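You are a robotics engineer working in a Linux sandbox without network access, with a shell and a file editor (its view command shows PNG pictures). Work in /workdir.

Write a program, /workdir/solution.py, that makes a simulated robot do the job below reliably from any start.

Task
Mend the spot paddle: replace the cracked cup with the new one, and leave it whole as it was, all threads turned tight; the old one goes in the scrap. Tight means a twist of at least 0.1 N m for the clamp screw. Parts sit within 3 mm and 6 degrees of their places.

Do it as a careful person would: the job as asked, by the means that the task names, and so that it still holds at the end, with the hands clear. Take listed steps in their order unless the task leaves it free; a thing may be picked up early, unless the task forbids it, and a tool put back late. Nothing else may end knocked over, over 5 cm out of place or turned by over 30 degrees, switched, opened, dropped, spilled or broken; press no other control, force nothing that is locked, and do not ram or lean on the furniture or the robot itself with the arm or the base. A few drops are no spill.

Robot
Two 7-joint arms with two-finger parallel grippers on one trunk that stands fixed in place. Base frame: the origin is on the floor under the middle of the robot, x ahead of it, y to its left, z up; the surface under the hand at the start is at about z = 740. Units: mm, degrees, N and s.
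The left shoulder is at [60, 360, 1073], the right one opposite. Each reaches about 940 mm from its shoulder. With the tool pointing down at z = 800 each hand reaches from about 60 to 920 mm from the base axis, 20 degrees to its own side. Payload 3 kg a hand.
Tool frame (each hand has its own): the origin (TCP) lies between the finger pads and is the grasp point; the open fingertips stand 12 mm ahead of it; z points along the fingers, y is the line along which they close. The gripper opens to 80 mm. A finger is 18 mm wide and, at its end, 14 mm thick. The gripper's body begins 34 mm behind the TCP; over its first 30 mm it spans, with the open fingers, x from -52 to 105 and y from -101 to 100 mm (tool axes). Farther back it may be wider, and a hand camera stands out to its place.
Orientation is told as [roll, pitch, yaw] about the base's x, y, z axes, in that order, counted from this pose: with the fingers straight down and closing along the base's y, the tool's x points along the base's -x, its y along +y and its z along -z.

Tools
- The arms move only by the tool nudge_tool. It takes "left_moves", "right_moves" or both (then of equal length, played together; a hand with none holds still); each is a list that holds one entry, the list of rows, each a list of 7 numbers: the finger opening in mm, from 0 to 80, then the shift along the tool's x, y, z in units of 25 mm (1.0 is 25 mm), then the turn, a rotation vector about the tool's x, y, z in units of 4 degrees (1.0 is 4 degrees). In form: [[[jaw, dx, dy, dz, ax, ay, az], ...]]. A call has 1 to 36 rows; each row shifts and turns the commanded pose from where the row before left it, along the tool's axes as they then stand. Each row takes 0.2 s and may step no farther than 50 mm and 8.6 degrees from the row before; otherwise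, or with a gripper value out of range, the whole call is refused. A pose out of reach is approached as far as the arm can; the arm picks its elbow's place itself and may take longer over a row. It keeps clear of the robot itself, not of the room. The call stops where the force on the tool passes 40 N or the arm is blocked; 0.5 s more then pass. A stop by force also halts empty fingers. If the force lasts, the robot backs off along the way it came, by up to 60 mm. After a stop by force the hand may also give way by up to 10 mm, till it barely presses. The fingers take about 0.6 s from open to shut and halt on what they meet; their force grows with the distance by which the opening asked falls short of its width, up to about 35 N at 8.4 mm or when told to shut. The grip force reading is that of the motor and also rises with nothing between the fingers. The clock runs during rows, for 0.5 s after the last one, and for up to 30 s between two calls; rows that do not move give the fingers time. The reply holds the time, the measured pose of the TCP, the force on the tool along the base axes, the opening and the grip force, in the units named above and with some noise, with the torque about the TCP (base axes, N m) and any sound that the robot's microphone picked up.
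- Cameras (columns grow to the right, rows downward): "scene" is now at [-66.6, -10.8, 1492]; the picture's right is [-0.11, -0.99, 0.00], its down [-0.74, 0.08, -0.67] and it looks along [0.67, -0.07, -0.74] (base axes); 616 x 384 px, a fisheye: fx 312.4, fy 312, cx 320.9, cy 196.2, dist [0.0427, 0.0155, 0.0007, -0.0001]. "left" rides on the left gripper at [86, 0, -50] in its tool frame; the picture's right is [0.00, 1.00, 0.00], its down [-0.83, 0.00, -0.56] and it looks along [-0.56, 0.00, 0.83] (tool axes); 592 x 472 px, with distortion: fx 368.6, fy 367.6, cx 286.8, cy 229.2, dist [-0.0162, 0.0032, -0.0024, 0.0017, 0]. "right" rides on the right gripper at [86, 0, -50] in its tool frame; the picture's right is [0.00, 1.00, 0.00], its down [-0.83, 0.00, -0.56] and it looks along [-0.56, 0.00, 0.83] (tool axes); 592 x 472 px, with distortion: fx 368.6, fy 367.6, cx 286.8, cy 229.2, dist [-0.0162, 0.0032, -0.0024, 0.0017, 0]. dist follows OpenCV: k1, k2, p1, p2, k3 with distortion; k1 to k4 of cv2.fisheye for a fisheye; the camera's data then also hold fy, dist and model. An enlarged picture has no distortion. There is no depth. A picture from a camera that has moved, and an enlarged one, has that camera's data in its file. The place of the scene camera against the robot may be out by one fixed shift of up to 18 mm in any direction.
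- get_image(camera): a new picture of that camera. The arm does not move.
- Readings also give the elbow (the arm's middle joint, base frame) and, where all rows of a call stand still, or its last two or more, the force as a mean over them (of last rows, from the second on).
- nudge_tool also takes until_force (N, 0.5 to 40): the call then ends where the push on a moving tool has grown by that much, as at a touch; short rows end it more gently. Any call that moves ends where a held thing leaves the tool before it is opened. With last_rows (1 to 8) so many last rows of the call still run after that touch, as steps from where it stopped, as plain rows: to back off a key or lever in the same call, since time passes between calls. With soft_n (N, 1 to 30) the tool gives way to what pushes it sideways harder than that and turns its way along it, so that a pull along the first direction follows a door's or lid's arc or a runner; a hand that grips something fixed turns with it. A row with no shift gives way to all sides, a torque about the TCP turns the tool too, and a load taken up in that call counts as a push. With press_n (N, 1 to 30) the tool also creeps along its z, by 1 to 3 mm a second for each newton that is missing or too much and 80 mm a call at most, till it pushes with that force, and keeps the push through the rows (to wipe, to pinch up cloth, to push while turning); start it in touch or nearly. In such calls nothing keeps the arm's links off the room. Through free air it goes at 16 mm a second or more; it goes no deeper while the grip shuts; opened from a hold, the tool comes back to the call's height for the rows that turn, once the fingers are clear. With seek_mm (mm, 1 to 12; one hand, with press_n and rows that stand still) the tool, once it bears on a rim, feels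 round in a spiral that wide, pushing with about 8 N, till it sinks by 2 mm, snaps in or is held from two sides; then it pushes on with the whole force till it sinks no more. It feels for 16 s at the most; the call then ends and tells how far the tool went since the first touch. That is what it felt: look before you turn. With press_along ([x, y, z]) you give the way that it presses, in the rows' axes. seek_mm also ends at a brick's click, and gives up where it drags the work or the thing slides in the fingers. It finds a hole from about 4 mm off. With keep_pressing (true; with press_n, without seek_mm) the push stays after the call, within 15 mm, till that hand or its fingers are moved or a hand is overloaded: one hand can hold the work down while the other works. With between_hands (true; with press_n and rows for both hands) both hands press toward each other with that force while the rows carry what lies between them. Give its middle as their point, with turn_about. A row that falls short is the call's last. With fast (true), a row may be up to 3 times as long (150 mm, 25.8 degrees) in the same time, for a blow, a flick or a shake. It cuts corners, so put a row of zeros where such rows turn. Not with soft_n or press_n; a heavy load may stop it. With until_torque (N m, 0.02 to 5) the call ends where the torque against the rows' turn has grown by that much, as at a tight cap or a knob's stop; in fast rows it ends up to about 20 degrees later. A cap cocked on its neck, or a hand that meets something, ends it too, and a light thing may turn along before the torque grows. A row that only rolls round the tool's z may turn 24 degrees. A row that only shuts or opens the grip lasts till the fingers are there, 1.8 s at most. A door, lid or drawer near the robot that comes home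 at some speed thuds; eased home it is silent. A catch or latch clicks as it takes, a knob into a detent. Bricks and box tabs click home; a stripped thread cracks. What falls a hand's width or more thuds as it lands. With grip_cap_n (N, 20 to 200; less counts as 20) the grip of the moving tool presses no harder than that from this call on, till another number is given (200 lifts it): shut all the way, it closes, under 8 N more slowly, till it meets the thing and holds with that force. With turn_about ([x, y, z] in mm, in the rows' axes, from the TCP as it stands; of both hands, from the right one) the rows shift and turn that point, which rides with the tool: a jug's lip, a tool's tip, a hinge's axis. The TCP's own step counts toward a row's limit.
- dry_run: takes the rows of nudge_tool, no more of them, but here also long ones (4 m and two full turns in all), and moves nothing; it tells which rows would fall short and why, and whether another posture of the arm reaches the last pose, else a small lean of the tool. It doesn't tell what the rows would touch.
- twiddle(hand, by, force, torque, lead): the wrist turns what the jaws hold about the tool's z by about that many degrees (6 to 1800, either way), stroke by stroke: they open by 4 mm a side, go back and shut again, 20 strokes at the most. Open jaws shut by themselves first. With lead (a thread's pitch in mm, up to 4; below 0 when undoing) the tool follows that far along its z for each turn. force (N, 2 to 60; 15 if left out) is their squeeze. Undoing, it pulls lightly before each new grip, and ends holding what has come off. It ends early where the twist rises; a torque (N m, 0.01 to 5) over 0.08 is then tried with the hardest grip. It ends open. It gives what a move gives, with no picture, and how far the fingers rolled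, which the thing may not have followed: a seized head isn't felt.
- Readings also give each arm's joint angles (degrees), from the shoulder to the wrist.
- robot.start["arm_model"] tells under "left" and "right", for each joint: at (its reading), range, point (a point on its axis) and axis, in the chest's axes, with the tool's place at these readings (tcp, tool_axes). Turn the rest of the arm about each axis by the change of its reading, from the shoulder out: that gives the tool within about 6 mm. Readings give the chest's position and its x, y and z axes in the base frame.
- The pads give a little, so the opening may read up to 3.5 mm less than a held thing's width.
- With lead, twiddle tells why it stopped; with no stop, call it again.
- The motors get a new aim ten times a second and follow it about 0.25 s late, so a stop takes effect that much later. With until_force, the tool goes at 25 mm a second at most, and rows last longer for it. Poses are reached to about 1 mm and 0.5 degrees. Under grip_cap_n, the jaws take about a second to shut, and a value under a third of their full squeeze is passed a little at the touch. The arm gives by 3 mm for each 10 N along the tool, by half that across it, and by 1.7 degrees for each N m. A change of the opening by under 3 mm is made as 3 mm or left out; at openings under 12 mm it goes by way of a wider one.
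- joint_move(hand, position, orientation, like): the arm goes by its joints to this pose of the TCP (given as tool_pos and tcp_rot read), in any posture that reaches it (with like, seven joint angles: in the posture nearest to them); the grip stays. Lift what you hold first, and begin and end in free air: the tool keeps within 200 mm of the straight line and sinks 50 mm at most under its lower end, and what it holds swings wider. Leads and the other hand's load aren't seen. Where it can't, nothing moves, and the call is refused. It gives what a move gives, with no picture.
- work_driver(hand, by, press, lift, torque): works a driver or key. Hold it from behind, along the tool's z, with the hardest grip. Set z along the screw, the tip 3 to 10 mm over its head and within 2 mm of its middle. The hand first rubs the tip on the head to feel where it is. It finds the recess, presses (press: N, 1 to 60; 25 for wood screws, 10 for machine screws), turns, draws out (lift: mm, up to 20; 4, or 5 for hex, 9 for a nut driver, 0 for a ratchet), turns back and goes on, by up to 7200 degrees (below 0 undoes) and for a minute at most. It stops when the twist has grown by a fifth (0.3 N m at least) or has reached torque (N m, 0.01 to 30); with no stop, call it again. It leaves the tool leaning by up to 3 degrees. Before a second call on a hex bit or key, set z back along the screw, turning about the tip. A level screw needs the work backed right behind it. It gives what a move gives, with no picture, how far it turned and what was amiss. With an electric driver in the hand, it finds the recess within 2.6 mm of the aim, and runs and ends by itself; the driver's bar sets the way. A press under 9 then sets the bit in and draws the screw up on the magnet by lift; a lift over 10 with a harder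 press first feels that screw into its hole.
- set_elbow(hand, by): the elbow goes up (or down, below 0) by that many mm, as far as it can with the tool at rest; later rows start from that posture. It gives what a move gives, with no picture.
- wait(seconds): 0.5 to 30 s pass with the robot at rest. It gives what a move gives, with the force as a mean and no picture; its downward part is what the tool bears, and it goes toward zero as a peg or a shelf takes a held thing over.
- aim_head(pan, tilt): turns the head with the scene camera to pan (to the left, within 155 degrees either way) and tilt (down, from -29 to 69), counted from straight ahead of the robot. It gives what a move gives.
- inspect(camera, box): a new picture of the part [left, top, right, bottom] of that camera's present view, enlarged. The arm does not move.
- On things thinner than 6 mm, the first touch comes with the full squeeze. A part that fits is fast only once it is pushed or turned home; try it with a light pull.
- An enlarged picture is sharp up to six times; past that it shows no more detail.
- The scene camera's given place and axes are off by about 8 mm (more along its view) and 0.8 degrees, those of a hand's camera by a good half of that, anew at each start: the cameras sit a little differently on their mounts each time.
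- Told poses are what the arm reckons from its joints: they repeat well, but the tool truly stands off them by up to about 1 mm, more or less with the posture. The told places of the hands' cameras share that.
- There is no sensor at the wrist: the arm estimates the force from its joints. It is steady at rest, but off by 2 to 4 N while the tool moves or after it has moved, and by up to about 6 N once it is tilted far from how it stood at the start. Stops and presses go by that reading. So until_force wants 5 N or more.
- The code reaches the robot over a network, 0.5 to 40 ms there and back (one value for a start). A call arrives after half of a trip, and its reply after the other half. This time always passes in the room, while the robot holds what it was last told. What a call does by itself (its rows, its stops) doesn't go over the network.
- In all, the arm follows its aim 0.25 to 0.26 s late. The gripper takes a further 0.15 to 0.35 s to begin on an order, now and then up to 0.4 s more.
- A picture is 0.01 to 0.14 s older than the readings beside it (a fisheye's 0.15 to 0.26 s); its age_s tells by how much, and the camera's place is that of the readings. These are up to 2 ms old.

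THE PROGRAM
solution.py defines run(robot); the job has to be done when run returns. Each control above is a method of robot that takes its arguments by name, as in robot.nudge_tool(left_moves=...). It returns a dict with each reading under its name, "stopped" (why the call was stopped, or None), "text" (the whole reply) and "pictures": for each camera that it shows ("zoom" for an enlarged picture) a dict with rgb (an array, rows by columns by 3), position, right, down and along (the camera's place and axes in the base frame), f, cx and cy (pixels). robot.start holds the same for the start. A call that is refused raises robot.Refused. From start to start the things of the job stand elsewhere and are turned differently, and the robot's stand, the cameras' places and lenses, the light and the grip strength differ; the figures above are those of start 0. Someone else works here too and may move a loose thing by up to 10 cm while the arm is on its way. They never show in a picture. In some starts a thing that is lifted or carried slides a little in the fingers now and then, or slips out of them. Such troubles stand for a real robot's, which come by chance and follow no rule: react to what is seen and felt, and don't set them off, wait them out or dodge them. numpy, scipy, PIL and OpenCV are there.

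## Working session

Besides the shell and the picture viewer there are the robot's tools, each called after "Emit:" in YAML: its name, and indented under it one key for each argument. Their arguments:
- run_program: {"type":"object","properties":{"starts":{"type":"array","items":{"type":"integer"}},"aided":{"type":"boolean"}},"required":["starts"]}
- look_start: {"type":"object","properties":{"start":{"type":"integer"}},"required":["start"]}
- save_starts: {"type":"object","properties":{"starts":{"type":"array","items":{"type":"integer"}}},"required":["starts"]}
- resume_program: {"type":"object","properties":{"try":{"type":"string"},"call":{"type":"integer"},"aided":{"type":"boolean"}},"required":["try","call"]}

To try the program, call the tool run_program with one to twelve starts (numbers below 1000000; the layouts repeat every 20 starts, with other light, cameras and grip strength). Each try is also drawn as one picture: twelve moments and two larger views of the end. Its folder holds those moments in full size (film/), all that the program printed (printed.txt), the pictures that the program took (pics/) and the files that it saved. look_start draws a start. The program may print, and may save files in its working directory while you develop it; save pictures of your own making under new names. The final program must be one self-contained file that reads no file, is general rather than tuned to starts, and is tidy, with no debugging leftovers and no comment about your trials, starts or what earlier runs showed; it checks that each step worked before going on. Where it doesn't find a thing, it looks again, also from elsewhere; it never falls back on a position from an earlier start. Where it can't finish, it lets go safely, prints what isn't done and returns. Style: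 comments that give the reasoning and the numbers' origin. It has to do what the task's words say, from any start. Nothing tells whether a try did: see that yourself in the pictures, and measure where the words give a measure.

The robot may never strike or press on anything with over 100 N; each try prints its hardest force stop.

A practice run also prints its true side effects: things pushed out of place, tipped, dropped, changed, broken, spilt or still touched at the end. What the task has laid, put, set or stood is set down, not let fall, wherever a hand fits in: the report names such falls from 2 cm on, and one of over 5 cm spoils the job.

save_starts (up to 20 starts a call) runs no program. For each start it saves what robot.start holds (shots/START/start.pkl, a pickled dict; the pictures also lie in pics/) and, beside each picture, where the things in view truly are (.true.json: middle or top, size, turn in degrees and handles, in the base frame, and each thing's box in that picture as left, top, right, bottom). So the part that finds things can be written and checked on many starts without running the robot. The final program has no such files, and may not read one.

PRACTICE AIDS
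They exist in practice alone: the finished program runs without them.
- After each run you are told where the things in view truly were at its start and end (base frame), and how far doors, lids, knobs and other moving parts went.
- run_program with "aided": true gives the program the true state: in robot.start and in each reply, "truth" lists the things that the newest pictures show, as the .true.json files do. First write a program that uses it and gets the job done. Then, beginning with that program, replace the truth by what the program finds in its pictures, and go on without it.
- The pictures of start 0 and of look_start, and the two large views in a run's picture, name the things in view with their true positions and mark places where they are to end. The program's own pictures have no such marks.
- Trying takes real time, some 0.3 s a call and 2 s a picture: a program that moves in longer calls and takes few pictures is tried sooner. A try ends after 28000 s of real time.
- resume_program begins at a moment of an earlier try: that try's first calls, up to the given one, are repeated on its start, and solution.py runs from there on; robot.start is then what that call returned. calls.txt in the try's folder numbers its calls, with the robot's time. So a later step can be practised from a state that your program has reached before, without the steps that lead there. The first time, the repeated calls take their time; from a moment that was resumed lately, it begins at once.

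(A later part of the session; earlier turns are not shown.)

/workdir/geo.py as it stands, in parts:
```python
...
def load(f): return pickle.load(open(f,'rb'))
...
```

```bash
cd /workdir; cat src/x_aided.py; cat dev.py dims.py show.py
```

```text
# ---- development only: the procedure with true places, to gather pictures
import pickle, io
from PIL import Image
class Log:
    def __init__(s, robot):
        s.r=robot; s.start=robot.start; s.Refused=robot.Refused; s.n=0; s.truth={}; s.label=''; s.last=robot.start; s.npic=0; s.T=[]
    def __getattr__(s,name):
        def call(**kw):
            r=getattr(s.r,name)(**kw); s.n+=1
            if 'left_tool_pos' in r: s.last=r
            s.T=r.get('truth',s.T)
            if r.get('pictures') and name in('get_image','inspect'):
                k=list(r['pictures'])[0]; p=dict(r['pictures'][k]); b=io.BytesIO(); Image.fromarray(np.asarray(p['rgb'])).save(b,'png',compress_level=1); p['rgb']=b.getvalue()
                s.npic+=1
                pickle.dump(dict(pic=p,cam=kw['camera'],zoom=name=='inspect',truth=s.T,read={k:v for k,v in s.last.items() if k.startswith(('left_','right_'))},own={k:v for k,v in r.items() if k.startswith(('left_','right_'))}),open(f'{s.npic:03d}_{s.label}.pkl','wb'))
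            elif name!='get_image':
                h='right' if 'right_moves' in kw or kw.get('hand')=='right' else 'left'
                ex={k:v for k,v in r.items() if not k.startswith(('left','right','chest','head','text','truth','pictures','time','stopped'))}
                print(f"  {s.n} {r['time']} {h[0]} {r[h+'_tool_pos']} {r[h+'_tcp_rot']} F{r[h+'_wrist_force']} gap {r[h+'_finger_gap']} {r[h+'_grasp_force']} el{r[h+'_elbow'][2]:.0f} j7 {r[h+'_joint angles'][6]}",(r['stopped'] or '')[:90],ex or '')
            return r
        return call
def run(robot):
    R=Log(robot); L=Arm(R,'left'); Q=Arm(R,'right')
    def shot(cam,label,box=None):
        R.label=label
        R.get_image(camera=cam) if box is None else R.inspect(camera=cam,box=box)
    def tr(name,near=None):
        c=[t for t in R.T if t['name']==name]
        if not c: return None
        t=c[0] if near is None else min(c,key=lambda t:norm(np.array(t['centre'][:2])-near[:2,3]))
        return t
    OFF={'spot paddle board':(0,0,-8),'paddle carrier':(28,0,-31.5),'screw cover':(0,0,-6),'clamp bar':(0,0,-4.5),'rubber pad strip':(0,0,-2.5),'new cup':(40.5,0,6),'cracked cup':(40.5,0,6),'red scrap tray':(0,0,-12.5)}
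    W={}
    def upd(*names):
        for n in names:
            t=tr(n)
            if t is None: print('   not seen',n); continue
            T=pose(*t['centre'],t['yaw']+90)@pose(*OFF[n]); T[2,3]=t['foot_top_z'][0]+{'spot paddle board':8,'new cup':23,'cracked cup':23}.get(n,0)
            if n in W and (apart(T,W[n])[0]>4 or apart(T,W[n])[1]>4): print('   MOVED',n,as_nudge(W[n]).round(1),as_nudge(T).round(1))
            W[n]=T; print('   T',n,t['centre'],t['yaw'],t['tilt'])
    def park(a):
        a.travel(pose(450,430*a.side,1020)@DOWN,900)
    def look_pose(p,d,yaw):
        T=pose(yaw=yaw)@DOWN; T[:3,3]=p-T[:3,:3]@(np.array([86,0,-50.])+d*np.array([-.562,0,.827])); return T
    park(L); park(Q); R.aim_head(pan=-2,tilt=53); R.wait(seconds=.5); shot('scene','scene'); upd(*[n for n in OFF if n!='rubber pad strip' and n!='clamp bar'])
    shot('scene','scenez',[170,95,470,300])
    if 'paddle carrier' not in W: W['paddle carrier']=W['screw cover']@pose(z=-59)
    if 'spot paddle board' not in W: W['spot paddle board']=W['paddle carrier']@pose(30)
    B=W['spot paddle board']; CAR='paddle carrier'; H=875
    for a in(Q,L):
        c=W[CAR][:3,3]+[-15,0,40]
        a.travel(look_pose(B[:3,3]+[-30,0,0],450,0),H); shot(a.name,'calA_'+a.name); shot(a.name,'calF_'+a.name,[40,320,240,472]); shot(a.name,'calG_'+a.name,[350,320,550,472])
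        for k,yaw in(('B',0),('C',-90*a.side),('D',-170*a.side)):
            a.travel(look_pose(c,200,yaw),H); shot(a.name,'cal'+k+'_'+a.name)
        if a is Q: park(a)
    G={'screw cover':(pose(0,0,14,-90)@DOWN,36,22),'clamp bar':(pose(0,0,16.5,-90)@DOWN,34,22),'rubber pad strip':(pose(0,-46,12.9,-90)@DOWN,32,22),'new cup':(pose(-55,0,6,180)@DOWN,80,72)}
    G['cracked cup']=G['new cup']
    SEAT={'screw cover':59,'clamp bar':49,'rubber pad strip':44,'new cup':41}
    def pick(a,n,tag):
        g,op,w=G[n]
        for k in range(4):
            a.jaw=op
            if n=='new cup' and k==0: a.travel(look_pose((W[n]@pose(-40))[:3,3],200,heading(W[n]@g)),H); shot(a.name,tag+'far'); upd(n)
            a.travel(raised(W[n]@g,45),H); old=W[n]; shot(a.name,tag+'hover'); upd(n,CAR)
            if apart(old,W[n])[0]>5: continue
            a.move(raised(W[n]@g,10)); ok=a.move(W[n]@g,3,until_force=12)
            if not ok: a.move(raised(a.aim,45)); continue
            a.grip(0)
            if abs(a.gap-w)>3: print('   MISS'); a.grip(op); a.move(raised(a.aim,45)); continue
            shot(a.name,tag+'grip'); upd(n)
            if n=='screw cover':
                for i in range(5*(tag=='cover')): a.move(raised(a.aim,2.5),2.5,free=False); t=tr(CAR); print('   lag',round(a.lag,1),t and t['foot_top_z'])
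            a.move(raised(a.aim,30),6); return
        raise Trouble(n)
    def held(a,n):
        t=tr(n); print('   held',n,t and (t['centre'],t['yaw'],t['tilt']),'expected',(a.pose@inv(G[n][0])@inv(pose(*OFF[n])))[:3,3].round(1),a.gap)
        if a.gap<5: raise Trouble('dropped '+n)
        if t:
            e=t['centre']-(a.pose@inv(G[n][0])@inv(pose(*OFF[n])))[:3,3]
            if norm(e)>2 or t['tilt']>1: print('   SLID',n,e.round(1),t['tilt'])
    def lay(a,n,T,tag):
        g,op,w=G[n]
        a.travel(raised(T@g,40),H,25); shot(a.name,tag+'over'); held(a,n)
        a.move(raised(T@g,6)); a.move(raised(T@g,-1.5),2,free=False,until_force=12); print('   lag',round(a.lag,1)); a.grip(op); a.move(raised(a.aim,45)); W[n]=T; shot(a.name,tag+'laid'); upd(n)
    def put(a,n,tag):
        g,op,w=G[n]; seat=lambda:W[CAR]@pose(z=SEAT[n])@g
        top=63-SEAT[n]
        a.travel(raised(seat(),top+25),H,25); shot(a.name,tag+'high'); held(a,n); upd(CAR)
        a.move(raised(seat(),top+4),rest=2); shot(a.name,tag+'low'); held(a,n)
        ok=a.move(raised(seat(),-2),2,free=False,until_force=15); print('   seat',round(a.pose[2,3]-seat()[2,3],1),'lag',round(a.lag,1))
        if n=='screw cover':
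            for i in range(3): a.move(raised(a.aim,-2),2,free=False); print('   seat',round(a.pose[2,3]-seat()[2,3],1),'lag',round(a.lag,1),tr(n) and tr(n)['foot_top_z'])
            a.move(raised(a.aim,a.lag),2,free=False)
        a.grip(op); a.move(raised(a.aim,45),rest=2); W[n]=W[CAR]@pose(z=SEAT[n]); shot(a.name,tag+'on'); upd(n,CAR)
        if norm(W[n][:3,3]-(W[CAR]@pose(z=SEAT[n]))[:3,3])>3: raise Trouble('not seated '+n)
    def screw_at(y):
        S=W[CAR]@pose(0,y,58); t=tr('clamp screw',S)
        if t and norm(np.array(t['centre'][:2])-S[:2,3])<3: S[:2,3]=(S[:2,3]+t['centre'][:2])/2
        return S
    def tell(S,txt): t=tr('clamp screw',S); print('   screw',txt,t and (t['centre'],t['yaw'],t['tilt'],t['foot_top_z']),'car',tr(CAR) and tr(CAR)['yaw'])
    def strokes(a,sign,n):
        lead=sign*20/360; st=[(0,[0,0,lead,0,0,20*sign])]*4+[(18,np.zeros(6))]+[(18,[0,0,-lead,0,0,-20*sign])]*4+[(0,np.zeros(6))]
        ok=a.send(st*n); e=apart(a.pose,a.aim)[0]
        if not ok or e>2.5 or not 8<a.gap<11.5: raise Trouble('strokes')
    def touch(a,T):
        a.move(raised(T,4)); a.move(raised(T,-2.5),2,free=False); z=a.pose[2,3]; print('   touch',round(z-T[2,3],2),'lag',round(a.lag,1)); return z
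    def hole(i): return B@pose(-70,-157.5+22.5*i,25)
    ZB=[230,200,390,330]
    def unscrew(y,i):
        a=Q; a.jaw=18; tag=f'un{i}'
        a.travel(raised(screw_at(y)@pose(0,0,12,90)@DOWN,40),H); shot('right',tag+'hover'); upd(CAR); S=screw_at(y); tell(S,'found')
        T=S@pose(0,0,12,50)@DOWN; z=touch(a,T); T[2,3]=z+0.9; a.move(raised(T,2),2,free=False); a.move(T,2); a.grip(0)
        for k in range(7): strokes(a,-1,3); tell(S,k)
        a.grip(18); a.move(raised(T@pose(yaw=-40),4)); a.grip(0); a.move(raised(a.aim,3),1.5,free=False); print('   lag',round(a.lag,1))
        if a.lag<-1.5: raise Trouble('still engaged')
        a.move(raised(a.aim,35),5)
        g=pose(0,0,12.9,90)@DOWN
        a.travel(raised(hole(i)@g,23+20),H,25); shot('right',tag+'over'); shot('right',tag+'overz',[190,230,390,440]); tell(a.pose,'held')
        a.move(raised(hole(i)@g,26)); a.move(raised(hole(i)@g,-0.3),2,free=False,until_force=8); print('   in',round(a.pose[2,3]-(hole(i)@g)[2,3],1))
        if a.pose[2,3]-(hole(i)@g)[2,3]>3: raise Trouble('stand')
        a.grip(18); a.move(raised(a.aim,40),rest=2); shot('right',tag+'laid'); tell(hole(i),'parked')
    def screw_in(y,i):
        a=Q; a.jaw=18; tag=f'in{i}'; g=pose(0,0,12.9,90)@DOWN
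        a.travel(raised(hole(i)@g,40),H); shot('right',tag+'hover'); a.move(raised(hole(i)@g,6)); a.move(hole(i)@g,2); a.grip(0); a.move(raised(a.aim,35),5)
        g=pose(0,0,12.9,130)@DOWN; S=W[CAR]@pose(0,y,58)
        a.travel(raised(S@g,23+20),H,25); shot('right',tag+'over'); shot('right',tag+'overz',[190,230,390,440]); upd(CAR); tell(a.pose,'held'); S=W[CAR]@pose(0,y,58)
        a.move(raised(S@g,26)); a.move(raised(S@g,2.5),2,free=False,until_force=10); print('   in',round(a.pose[2,3]-(S@g)[2,3],1)); tell(S,'in')
        if a.pose[2,3]-(S@g)[2,3]>6: raise Trouble('hole')
        strokes(a,1,1); tell(S,'first'); a.grip(18)
        T=S@pose(0,0,12,130)@DOWN; z=touch(a,T); T[2,3]=z+0.9; a.move(raised(T,2),2,free=False); a.move(T,2); a.grip(0)
        for k in range(8): strokes(a,1,3); tell(S,k)
        a.grip(18); a.move(raised(T,10)); a.grip(0); print('   head',round(touch(a,raised(T,3.1))-z,2)); a.move(raised(T,40),rest=2); shot('right',tag+'on')
    try:
        far=B@pose(-7,189,8); cup=W['new cup']@pose(-40)
        pick(L,'screw cover','cover'); lay(L,'screw cover',far if norm(cup[:2,3]-far[:2,3])>125 else B@pose(-110,117,0,90),'cover'); park(L)
        unscrew(36,1); unscrew(-36,-1); park(Q)
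        W['clamp bar']=W[CAR]@pose(z=49); W['rubber pad strip']=W[CAR]@pose(z=44)
        pick(L,'clamp bar','bar'); lay(L,'clamp bar',B@pose(-65,189,8),'bar')
        pick(L,'rubber pad strip','strip'); lay(L,'rubber pad strip',B@pose(-123,189,8),'strip'); park(L); R.wait(seconds=.5); shot('scene','midz',[170,95,470,300])
        pick(Q,'cracked cup','old'); lay(Q,'cracked cup',W['red scrap tray']@pose(40.5,0,27),'old'); park(Q)
        pick(L,'new cup','new'); put(L,'new cup','new')
        pick(L,'rubber pad strip','strip2'); put(L,'rubber pad strip','strip2')
        pick(L,'clamp bar','bar2'); put(L,'clamp bar','bar2'); park(L)
        screw_in(36,1); screw_in(-36,-1); park(Q)
        pick(L,'screw cover','cover2'); put(L,'screw cover','cover2'); park(L)
        print('DONE')
    except Trouble as e:
        print('TROUBLE',e)
        for a in(L,Q): shot(a.name,'trouble'); a.move(raised(a.aim,60),rest=2); shot(a.name,'trouble2'); park(a)
    shot('scene','endz',[170,95,470,300]); print([(t['name'],t['centre'],t['yaw'],t['tilt']) for t in R.T if 'centre' in t])
import sys,glob,pickle,io,os,time,numpy as np
from PIL import Image
from tools import montage
from show import rd
import types
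def build(files):
    src=''.join(open('/workdir/src/'+f).read() for f in files); m=types.ModuleType('S'); exec(compile(src,'SRC','exec'),m.__dict__); return m
def pic(run,label): 
    f=glob.glob(f'{run}/???_{label}.pkl'); return rd(sorted(f)[-1]) if f else None
RUNS=['runs/023_start100']+sorted(glob.glob('runs/024_*'))
def tcp(S,d):
    h=d['cam']; T=np.eye(4); T[:3,:3]=S.Rotation.from_euler('xyz',d['read'][h+'_tcp_rot'],degrees=True).as_matrix(); T[:3,3]=d['read'][h+'_tool_pos']; return T@S.DOWN
def truth(S,d,name):
    OFF={'spot paddle board':(0,0,8),'paddle carrier':(28,0,0),'screw cover':(0,0,0),'clamp bar':(0,0,0),'rubber pad strip':(0,0,0),'new cup':(40.5,0,23),'cracked cup':(40.5,0,23),'red scrap tray':(0,0,0)}
    t=[t for t in d['truth'] if t['name']==name]
    if not t: return None
    t=t[0]; return S.pose(*t['centre'][:2],t['foot_top_z'][0],t['yaw']+90)@S.pose(*OFF[name])
def draw(S,view,items,around=None,k=2,reach=1.5):
    import cv2
    im=cv2.resize(np.clip(view.rgb,0,255).astype('uint8'),None,fx=k,fy=k,interpolation=cv2.INTER_CUBIC)
    for shape,T in items:
        e,sp=view.shown(shape,T,around or S.Shape())
        if not len(e): continue
        uv,al=view.trace(e,T); f,ac,w=view.match(e,T,reach); ok=(np.linalg.norm(f-uv,axis=1)<1)&(w>.1)
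        for u,o in zip(uv,ok): cv2.circle(im,tuple(np.round((u*k+(k-1)/2)*16).astype(int)),20,(0,255,0) if o else (255,0,0),-1,cv2.LINE_AA,4)
    return im
from dev import *
S=build(['a_geometry.py','b_shapes.py','c_vision.py']); globals().update({k:v for k,v in S.__dict__.items() if not k.startswith('__')})
D=dict(px0=-103,px1=47,py=70,pz=8,pr=1.5,kx0=-16,kx1=22.5,ky=52,kz=41,sx=44,sr=7,sz=28,pinr=2.5,pinz=63,pint=1.7,thr=3,
 fx0=-17,fx1=12,fy=50,fz=3,cx0=-93,cx1=-17,cy=36,cz0=-23,cz1=11,cw=3,fh1=3.2,fh2=3.5,
 sw=11,sl=50,sh1=3.2,sh2=3.5,bw=11,bl=50,bh1=3.2,bh2=3.5,vw=11,vl=50,vr=1,vz=12,vz0=0,
 Bx=170,By=290,Br=1.5,tx=-70,ty=-157.5,tw=8.7,tl=31.2,tz=25,th=22.5,tr=3.4,r0=-7,r1=-65,r2=-123,ry=189,rs=25,rw=12,rl=3,rz=8,
 gx=8,gx0=-8,gy=7,gy0=7,gz0=-7,gz1=9,hr=5.5,hz=4,kr=3,kl=23,Tw=70,Tz=25,Tr=2,Tt=4)
if os.path.exists('tmp/dims.pkl'): D.update(pickle.load(open('tmp/dims.pkl','rb')))
def holes(z,a,b,f=1): return sum([ring(0,y,z,r,f) for y,r in((14,a),(-14,a),(36,b),(-36,b))],Shape())
def mk(name,g):
    g=types.SimpleNamespace(**g)
    if name=='carrier':
        s=box((g.px0,g.px1),(-g.py,g.py),(0,g.pz),rounded=g.pr,step=4.1)+box((g.kx0,g.kx1),(-g.ky,g.ky),(g.pz,g.kz),step=3.1)
        s+=(rod(0,0,(g.kx1,g.sx-1),g.sr,2.9)).at(nudge([0,0,g.sz,0,90,0]))
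        for y in(14,-14): s+=rod(0,y,(g.kz,g.pinz-1),g.pinr,2.6)+ring(0,y,g.pinz,g.pint)+ring(0,y*36/14,g.kz,g.thr)
        return s
    if name=='cup':
        s=box((g.fx0,g.fx1),(-g.fy,g.fy),(0,g.fz),step=3.02)+holes(g.fz,g.fh1,g.fh2)
        o=box((g.cx0,g.cx1),(-g.cy,g.cy),(g.cz0,g.cz1),step=3.02); i=box((g.cx0+g.cw,g.cx1-g.cw),(-g.cy+g.cw,g.cy-g.cw),(g.cz0,g.cz1),step=3.02).only(lambda x,y,z:z>g.cz1-.01)
        i.edges[:,6:12]=[0,0,1,0,0,1]; i.solids=[]
        return s+o+i
    if name=='strip': return box((-g.sw,g.sw),(-g.sl,g.sl),(0,5),step=3.02)+holes(5,g.sh1,g.sh2)
    if name=='bar': return box((-g.bw,g.bw),(-g.bl,g.bl),(0,9),step=3.02)+holes(9,g.bh1,g.bh2)
    if name=='cover': return box((-g.vw,g.vw),(-g.vl,g.vl),(g.vz0,g.vz),rounded=g.vr,step=2.9)
    if name=='board':
        s=box((-g.Bx,g.Bx),(-g.By,g.By),(-8,0),rounded=g.Br,step=10)+box((g.tx-g.tw,g.tx+g.tw),(g.ty-g.tl,g.ty+g.tl),(0,g.tz))
        for k in(1,-1):
            s+=ring(g.tx,g.ty+k*g.th,g.tz,g.tr)
            for x in(g.r0,g.r1,g.r2): s+=box((x-g.rw,x+g.rw),(g.ry+k*g.rs-g.rl,g.ry+k*g.rs+g.rl),(0,g.rz),step=3.9)
        return s
    if name=='screw': return rod(0,0,(0,g.hz),g.hr,1.3)+disc(0,0,g.hz,g.hr)+disc(0,0,0,g.hr,-1)+rod(0,0,(-g.kl,0),g.kr)+disc(0,0,-g.kl,g.kr-.5,-1)
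for k,v in dict(ax=8.8,ay=9.3,az=10,bx=8.8,by=9.5,bz=-5.3,ex=-9,ey=8.2,ez=-5.3,hy=8.2,qy=13.2,qy2=14).items(): D.setdefault(k,v)
def pads(g,gap):
    g=types.SimpleNamespace(**g); s=Shape()
    A,B,E,Hh=map(np.array,((g.ax,g.ay,g.az),(g.bx,g.by,g.bz),(g.ex,g.ey,g.ez),(g.bx,g.hy,g.bz)))
    Y=lambda P,y:np.array([P[0],y,P[2]])
    for k in(1,-1):
        for a,b in((A,B),(Y(A,1.5),Y(A,12.5)),(Y(B,2),Y(B,8)),(Y(E,1.5),Y(E,7.5)),(Hh,E)):
            a,b=[(P+[0,gap/2,0])*[1,k,1] for P in(a,b)]; s+=Shape([np.r_[a+t*(b-a),(b-a)/norm(b-a),1,0,-1,1,0,-1,0] for t in np.linspace(.1,.9,12)])
    return s
def fingers(gap):
    s=Shape()
    for k in(1,-1): s+=(box((-10,10),(gap/2-2,gap/2+16),(-13,13))+box((-14,14),(gap/2+9,gap/2+45),(-40,-10))).at(pose(yaw=90-90*k))
    return Shape(solids=s.solids)
def assembly(g,names): 
    s=mk('carrier',g)
    for n in names: s+=mk(n,g).at(pose(z=dict(cup=41,strip=44,bar=49,cover=59)[n]))
    return s
def mkview(d,mount=np.eye(4)):
    T=tcp(S,d); gap=d['read'][d['cam']+'_finger_gap']; v=View(d['pic'],mount,fingers(gap).at(T)); v.tcp=T; v.gap=gap; return v
from scipy.optimize import least_squares
def calib0(vs,A,C):
    Ts=[]
    for v in vs:
        T,m=search(A,C,[v],12,2); p,s=adjust([(v,A,lambda p:T@nudge(p))],[3,3,5,.7,.7,1],reaches=(5,4,3,2,1.5)); Ts.append(T@nudge(p))
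    P=A.edges[::40,:3]; sg=np.array([5,5,5,.6,.6,.6,9,9,1,3])
    def f(p): return np.r_[np.concatenate([(v.pixels(P,inv(v.told@nudge(p[:6])@inv(v.pose))@C@pose(*p[6:]))-v.pixels(P,T)).ravel() for v,T in zip(vs,Ts)])/3,p/sg]
    p=least_squares(f,np.zeros(10)).x
    for v in vs: v.pose=v.told@nudge(p[:6])
    return nudge(p[:6]),C@pose(*p[6:])
import sys,glob,pickle,io,numpy as np
from PIL import Image
from tools import montage
def rd(f):
    d=pickle.load(open(f,'rb')); d['pic']['rgb']=np.array(Image.open(io.BytesIO(d['pic']['rgb']))); return d
if __name__=='__main__':
    out=sys.argv[1]; cols=int(sys.argv[2]); sc=float(sys.argv[3]); fs=sys.argv[4:]
    montage([rd(f)['pic']['rgb'] for f in fs],out,cols,sc,[f.replace('runs/','') for f in fs])
```

```bash
cd /workdir; cat t2.py; cat cal0.py; cat ba.py ba1.py; cat tools.py | head -40; ls runs/023_start100 | head -120; python -c "
import pickle; print({k:round(v,2) for k,v in pickle.load(open('tmp/dims.pkl','rb')).items()})"
```

```text
from dims import *
for run in RUNS[:7]:
  for h in('left','right'):
    V=[]
    for f in sorted(glob.glob(run+'/*.pkl')):
        d=pickle.load(open(f,'rb'))
        if d['cam']!=h: continue
        p=d['pic']; T=np.eye(4); T[:3,:3]=Rotation.from_matrix(np.c_[p['right'],p['down'],p['along']]).as_matrix(); T[:3,3]=p['position']
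        M=inv(tcp(S,d))@T; V.append(np.r_[M[:3,3],Rotation.from_matrix(M[:3,:3]).as_euler('xyz',degrees=True)]); fl=p['f'] if not d['zoom'] else fl
    V=np.array(V); print(run[-3:],h,np.median(V,0).round(2),V.std(0).round(2),fl)
for i in(0,1,2,3):
    s=pickle.load(open(f'shots/{i}/start.pkl','rb'))
    for h in('left','right'):
        p=s['pictures'][h]; T=np.eye(4); T[:3,:3]=Rotation.from_matrix(np.c_[p['right'],p['down'],p['along']]).as_matrix(); T[:3,3]=p['position']
        M=inv(tcp(S,dict(cam=h,read=s)))@T; print(i,h,np.r_[M[:3,3],Rotation.from_matrix(M[:3,:3]).as_euler('xyz',degrees=True)].round(2),s[h+'_tcp_rot'],p['f'],p['rgb'].shape)
from dims import *
A=assembly(D,['cup','strip','bar','cover']); B=mk('board',D); out={}
for run in RUNS:
  for h in('right','left'):
    ds=[pic(run,f'cal{k}_{h}') for k in 'ABCD']; vs=[mkview(d) for d in ds]
    C=truth(S,ds[1],'screw cover')@pose(z=-59); C0=C
    M,C=calib0(vs,A,C)
    def wh(v,T,k): return lambda p: v.pose@inv(v.pose@nudge(p[:6]))@T@pose(*p[k:k+4])
    sg=[(v,A,wh(v,C,6)) for v in vs]+[(v,B,wh(v,C@pose(30),10)) for v in vs]
    p,sup=adjust(sg,[4,4,4,.5,.5,.5,3,3,1,1,3,3,1,1],reaches=(5,4,3,2,1.5)); M=M@nudge(p[:6]); C=C@pose(*p[6:10]); out[run,h]=M,C0
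    print(run,h,as_nudge(M).round(2),as_nudge(inv(C0)@C).round(2)[[0,1,2,5]],np.round(sup,2),[round(v.grain,1) for v in vs[:1]])
pickle.dump(out,open('tmp/cal0.pkl','wb'))
ims=[]
for run in RUNS[:2]:
  for k in 'FG':
    d=pic(run,f'cal{k}_right'); v=mkview(d,out[run,'right'][0]); v.hiding=Shape(); ims.append(draw(S,v,[(pads(D,v.gap),v.tcp)],k=1))
montage(ims,'tmp/a.png',4,.8)
from dims import *
def bundle(sight,blocks,free,reaches,D,sig=2.0):
    """sight: (view, builder(g), where(blocks)->T, [block names], around); blocks: name->(value,sigma)"""
    idx={};n=len(free)
    for k,(v,s) in blocks.items(): idx[k]=np.arange(n,n+len(v)); n+=len(v)
    D0=dict(D)
    for reach in reaches:
        cache={}
        H=np.zeros((n,n)); b=np.zeros(n); sup=[]; val={k:v[0] for k,v in blocks.items()}; rows=[]
        for view,build,where,names,around in sight:
            if build not in cache:
                s0=build(D); ds={}
                for j,k in enumerate(free):
                    s1=build({**D,k:D[k]+1e-3}); assert s1.edges.shape==s0.edges.shape,k
                    d=(s1.edges[:,:3]-s0.edges[:,:3])/1e-3
                    if abs(d).max()>1e-6: ds[j]=d
                s0.edges=np.c_[s0.edges,np.arange(len(s0.edges))]; cache[build]=s0,ds
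            s0,ds=cache[build]; T=where(val); e=view.shown(s0,T,around)[0]; ii=e[:,13].astype(int)
            if len(e)<5: sup.append(0); continue
            f,ac,w=view.match(e,T,reach*max(1,view.focal[0]/600)); off=lambda P,T:np.sum((view.pixels(P,T)-f)*ac,1)/max(1,view.focal[0]/600); r=off(e[:,:3],T)
            J=[];cols=[]
            for j,d in ds.items(): J.append((off(e[:,:3]+.01*d[ii],T)-r)/.01); cols.append(j)
            for k in names:
                for j in range(len(val[k])):
                    v=val[k].copy(); v[j]+=.01; J.append((off(e[:,:3],where({**val,k:v}))-r)/.01); cols.append(idx[k][j])
            rows.append((np.array(J).T,np.array(cols),r,w)); sup.append(np.mean((abs(r)<1)&(w>.1)))
        x=np.r_[[D[k]-D0[k] for k in free],np.concatenate([v[0] for v in blocks.values()])]; sg=np.r_[[sig]*len(free),np.concatenate([v[1] for v in blocks.values()])]
        dx=np.zeros(n)
        for it in range(3):
            H=np.diag(sg**-2.); b=x/sg**2
            for J,c,r,w in rows:
                t=w/(1+((r+J@dx[c])/(.3*reach))**2)**2/1.5**2; H[np.ix_(c,c)]+=J.T*t@J; b[c]+=J.T*t@r
            dx=-np.linalg.solve(H,b)
        for j,k in enumerate(free): D[k]+=dx[j]
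        for k in blocks: blocks[k][0][:]+=dx[idx[k]]
        print(reach,np.mean(sup).round(3),flush=True)
    sd=np.sqrt(np.diag(np.linalg.inv(H)))
    print(' '.join(f'{k}={D[k]:.2f}({sd[j]:.2f})' for j,k in enumerate(free)))
    return sup
from ba import *
cal=pickle.load(open('tmp/cal0.pkl','rb')); D.update(Bx=170,By=290,Br=3,cz0=-23,cz1=11,vz=12,vz0=0,vr=1,tz=25,rz=8)
bad=[('104','left'),('108','right'),('110','right'),('111','right')]
bA=lambda g:assembly(g,['cup','strip','bar','cover']); bB=lambda g:mk('board',g); bP=lambda g:pads(g,80)
sight=[];blocks={}
for (run,h),(M,C) in cal.items():
    if (run[-3:],h) in bad or run[-3:]>'107': continue
    m='m'+run+h; blocks[m]=np.zeros(6),np.array([4,4,4,.5,.5,.5]); blocks['c'+run+h]=np.zeros(4),np.array([1,1,.3,.15]); blocks['b'+run+h]=np.zeros(4),np.array([.01,.01,.01,.01])
    for lab in(('un1hover','un-1hover','un1laid') if h=='right' else('coverhover','coverlaid','barhover')):
        d=pic(run,lab); v=mkview(d,M); v.hiding=Shape(); sight.append((v,lambda g,gap=v.gap:pads(g,gap),lambda x,v=v,m=m:v.pose@inv(v.pose@nudge(x[m]))@v.tcp,[m],Shape()))
    for k in 'ABCDFG':
        d=pic(run,f'cal{k}_{h}'); v=mkview(d,M)
        if k in 'FG':
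            v.hiding=Shape(); sight.append((v,bP,lambda x,v=v,m=m:v.pose@inv(v.pose@nudge(x[m]))@v.tcp,[m],Shape())); continue
        e='e'+run+h+k; blocks[e]=np.zeros(6),np.array([.5,.5,.5,.08,.08,.08])
        for b,off in((bA,0),(bB,30)):
            sight.append((v,b,lambda x,v=v,m=m,e=e,c='c'+run+h,C=C,off=off:v.pose@inv(v.tcp@nudge(x[e])@inv(v.tcp)@v.pose@nudge(x[m]))@C@pose(*x[c])@pose(off),[m,e,'c'+run+h],Shape()))
free='px0 px1 py pz pr kx0 kx1 ky sr sz fx0 fx1 cx0 cx1 cy cw vw vl vr Br tx ty tw tl th tr r0 r1 r2 ry rs rw rl ax ay az bx by bz ex ey ez hy'.split()
sup=bundle(sight,blocks,free,(5,4,4,3,3,2,2,1.5,1.5),D)
pickle.dump(D,open('tmp/dims.pkl','wb'))
E=np.array([v[0] for k,v in blocks.items() if k[0]=='e']); print(E.std(0).round(2))
print(np.array([v[0] for k,v in blocks.items() if k[0]=='c']).round(2))
print(np.array([as_nudge(cal[k][0]@nudge(blocks['m'+k[0]+k[1]][0])) for k in cal if 'm'+k[0]+k[1] in blocks]).round(2))
val={k:v[0] for k,v in blocks.items()}
montage([draw(S,s[0],[(s[1](D),s[2](val))],k=1) for s in [sight[i] for i in(11,12,24,25,0,2,13,14)]],'tmp/a.png',4,.8); print(np.round(sup[:20],2))
import json, numpy as np, cv2, glob, sys
from PIL import Image
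def montage(files, out, cols=3, scale=1.0, labels=None):
    ims=[Image.open(f).convert('RGB') if isinstance(f,str) else Image.fromarray(f) for f in files]
    w=max(i.width for i in ims); h=max(i.height for i in ims)
    w2,h2=int(w*scale),int(h*scale)
    rows=(len(ims)+cols-1)//cols
    M=np.zeros((rows*h2,cols*w2,3),np.uint8)
    for k,i in enumerate(ims):
        a=np.array(i.resize((int(i.width*scale),int(i.height*scale)),Image.LANCZOS))
        lab=labels[k] if labels else (files[k].split('/')[-1] if isinstance(files[k],str) else str(k))
        cv2.putText(a,str(lab),(4,14),cv2.FONT_HERSHEY_SIMPLEX,0.45,(255,255,0),1)
        r,c=divmod(k,cols); M[r*h2:r*h2+a.shape[0],c*w2:c*w2+a.shape[1]]=a
    Image.fromarray(M).save(out)
001_scene.pkl
002_scenez.pkl
003_calA_right.pkl
004_calF_right.pkl
005_calG_right.pkl
006_calB_right.pkl
007_calC_right.pkl
008_calD_right.pkl
009_calA_left.pkl
010_calF_left.pkl
011_calG_left.pkl
012_calB_left.pkl
013_calC_left.pkl
014_calD_left.pkl
015_coverhover.pkl
016_covergrip.pkl
017_coverover.pkl
018_coverlaid.pkl
019_un1hover.pkl
020_un1over.pkl
021_un1overz.pkl
022_un1laid.pkl
023_un-1hover.pkl
024_un-1over.pkl
025_un-1overz.pkl
026_un-1laid.pkl
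027_barhover.pkl
028_bargrip.pkl
029_barover.pkl
030_barlaid.pkl
031_striphover.pkl
032_stripgrip.pkl
033_stripover.pkl
034_striplaid.pkl
035_oldhover.pkl
036_oldgrip.pkl
037_oldover.pkl
038_oldlaid.pkl
039_newfar.pkl
040_newhover.pkl
041_newgrip.pkl
042_newhigh.pkl
043_newlow.pkl
044_newon.pkl
045_strip2hover.pkl
046_strip2grip.pkl
047_strip2high.pkl
048_strip2low.pkl
049_strip2on.pkl
050_bar2hover.pkl
051_bar2grip.pkl
052_bar2high.pkl
053_bar2low.pkl
054_bar2on.pkl
055_in1hover.pkl
056_in1over.pkl
057_in1overz.pkl
058_in1on.pkl
059_in-1hover.pkl
060_in-1over.pkl
061_in-1overz.pkl
062_in-1on.pkl
063_cover2hover.pkl
064_cover2hover.pkl
065_cover2grip.pkl
066_cover2high.pkl
067_cover2low.pkl
068_cover2on.pkl
069_endz.pkl
calls.txt
film
film.png
pics
printed.txt
solution.py
{'px0': np.float64(-103.14), 'px1': np.float64(47.07), 'py': np.float64(70.01), 'pz': np.float64(8.64), 'pr': np.float64(3.56), 'kx0': np.float64(-15.04), 'kx1': np.float64(22.99), 'ky': np.float64(52.03), 'kz': 41, 'sx': 46, 'sr': np.float64(7.99), 'sz': np.float64(24.05), 'pinr': 2.5, 'pinz': 63, 'pint': 1.7, 'thr': 3, 'fx0': np.float64(-17.29), 'fx1': np.float64(10.89), 'fy': 50, 'fz': 3, 'cx0': np.float64(-93.05), 'cx1': np.float64(-17.26), 'cy': np.float64(35.96), 'cz0': -23, 'cz1': 11, 'cw': np.float64(2.75), 'fh1': 3.2, 'fh2': 3.5, 'sw': 11, 'sl': 50, 'sh1': 3.2, 'sh2': 3.5, 'bw': 11, 'bl': 50, 'bh1': 3.2, 'bh2': 3.5, 'vw': np.float64(11.14), 'vl': np.float64(50.17), 'vr': np.float64(1.95), 'vz': 12, 'vz0': 0, 'Bx': 170, 'By': 290, 'Br': np.float64(2.31), 'tx': np.float64(-70.06), 'ty': np.float64(-157.49), 'tw': np.float64(8.47), 'tl': np.float64(31.09), 'tz': 25, 'th': np.float64(22.55), 'tr': np.float64(3.29), 'r0': np.float64(-8.14), 'r1': np.float64(-66.85), 'r2': np.float64(-121.99), 'ry':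 np.float64(190.11), 'rs': np.float64(25.03), 'rw': np.float64(10.92), 'rl': np.float64(3.9), 'rz': 8, 'gx': np.float64(8.41), 'gx0': np.float64(-7.47), 'gy': np.float64(8.22), 'gy0': 7, 'gz0': np.float64(-5.31), 'gz1': np.float64(9.76), 'hr': 5.5, 'hz': 4, 'kr': 3, 'kl': 23, 'Tw': 70, 'Tz': 25, 'Tr': 2, 'Tt': 4, 'ax': np.float64(7.82), 'ay': np.float64(9.77), 'az': np.float64(10.51), 'bx': np.float64(7.85), 'by': np.float64(9.78), 'bz': np.float64(-4.95), 'ex': np.float64(-10.21), 'ey': np.float64(8.55), 'ez': np.float64(-4.95), 'hy': np.float64(8.58), 'qy': 13.2, 'qy2': 14}
```

```bash
cd /workdir; python show.py tmp/m.png 4 0.8 runs/023_start100/*_{calA_left,calB_left,coverhover,covergrip,coverover,un1hover,un1over,barhover,newfar,newhigh,newlow,cover2low}.pkl
```

```text
(no output)
```

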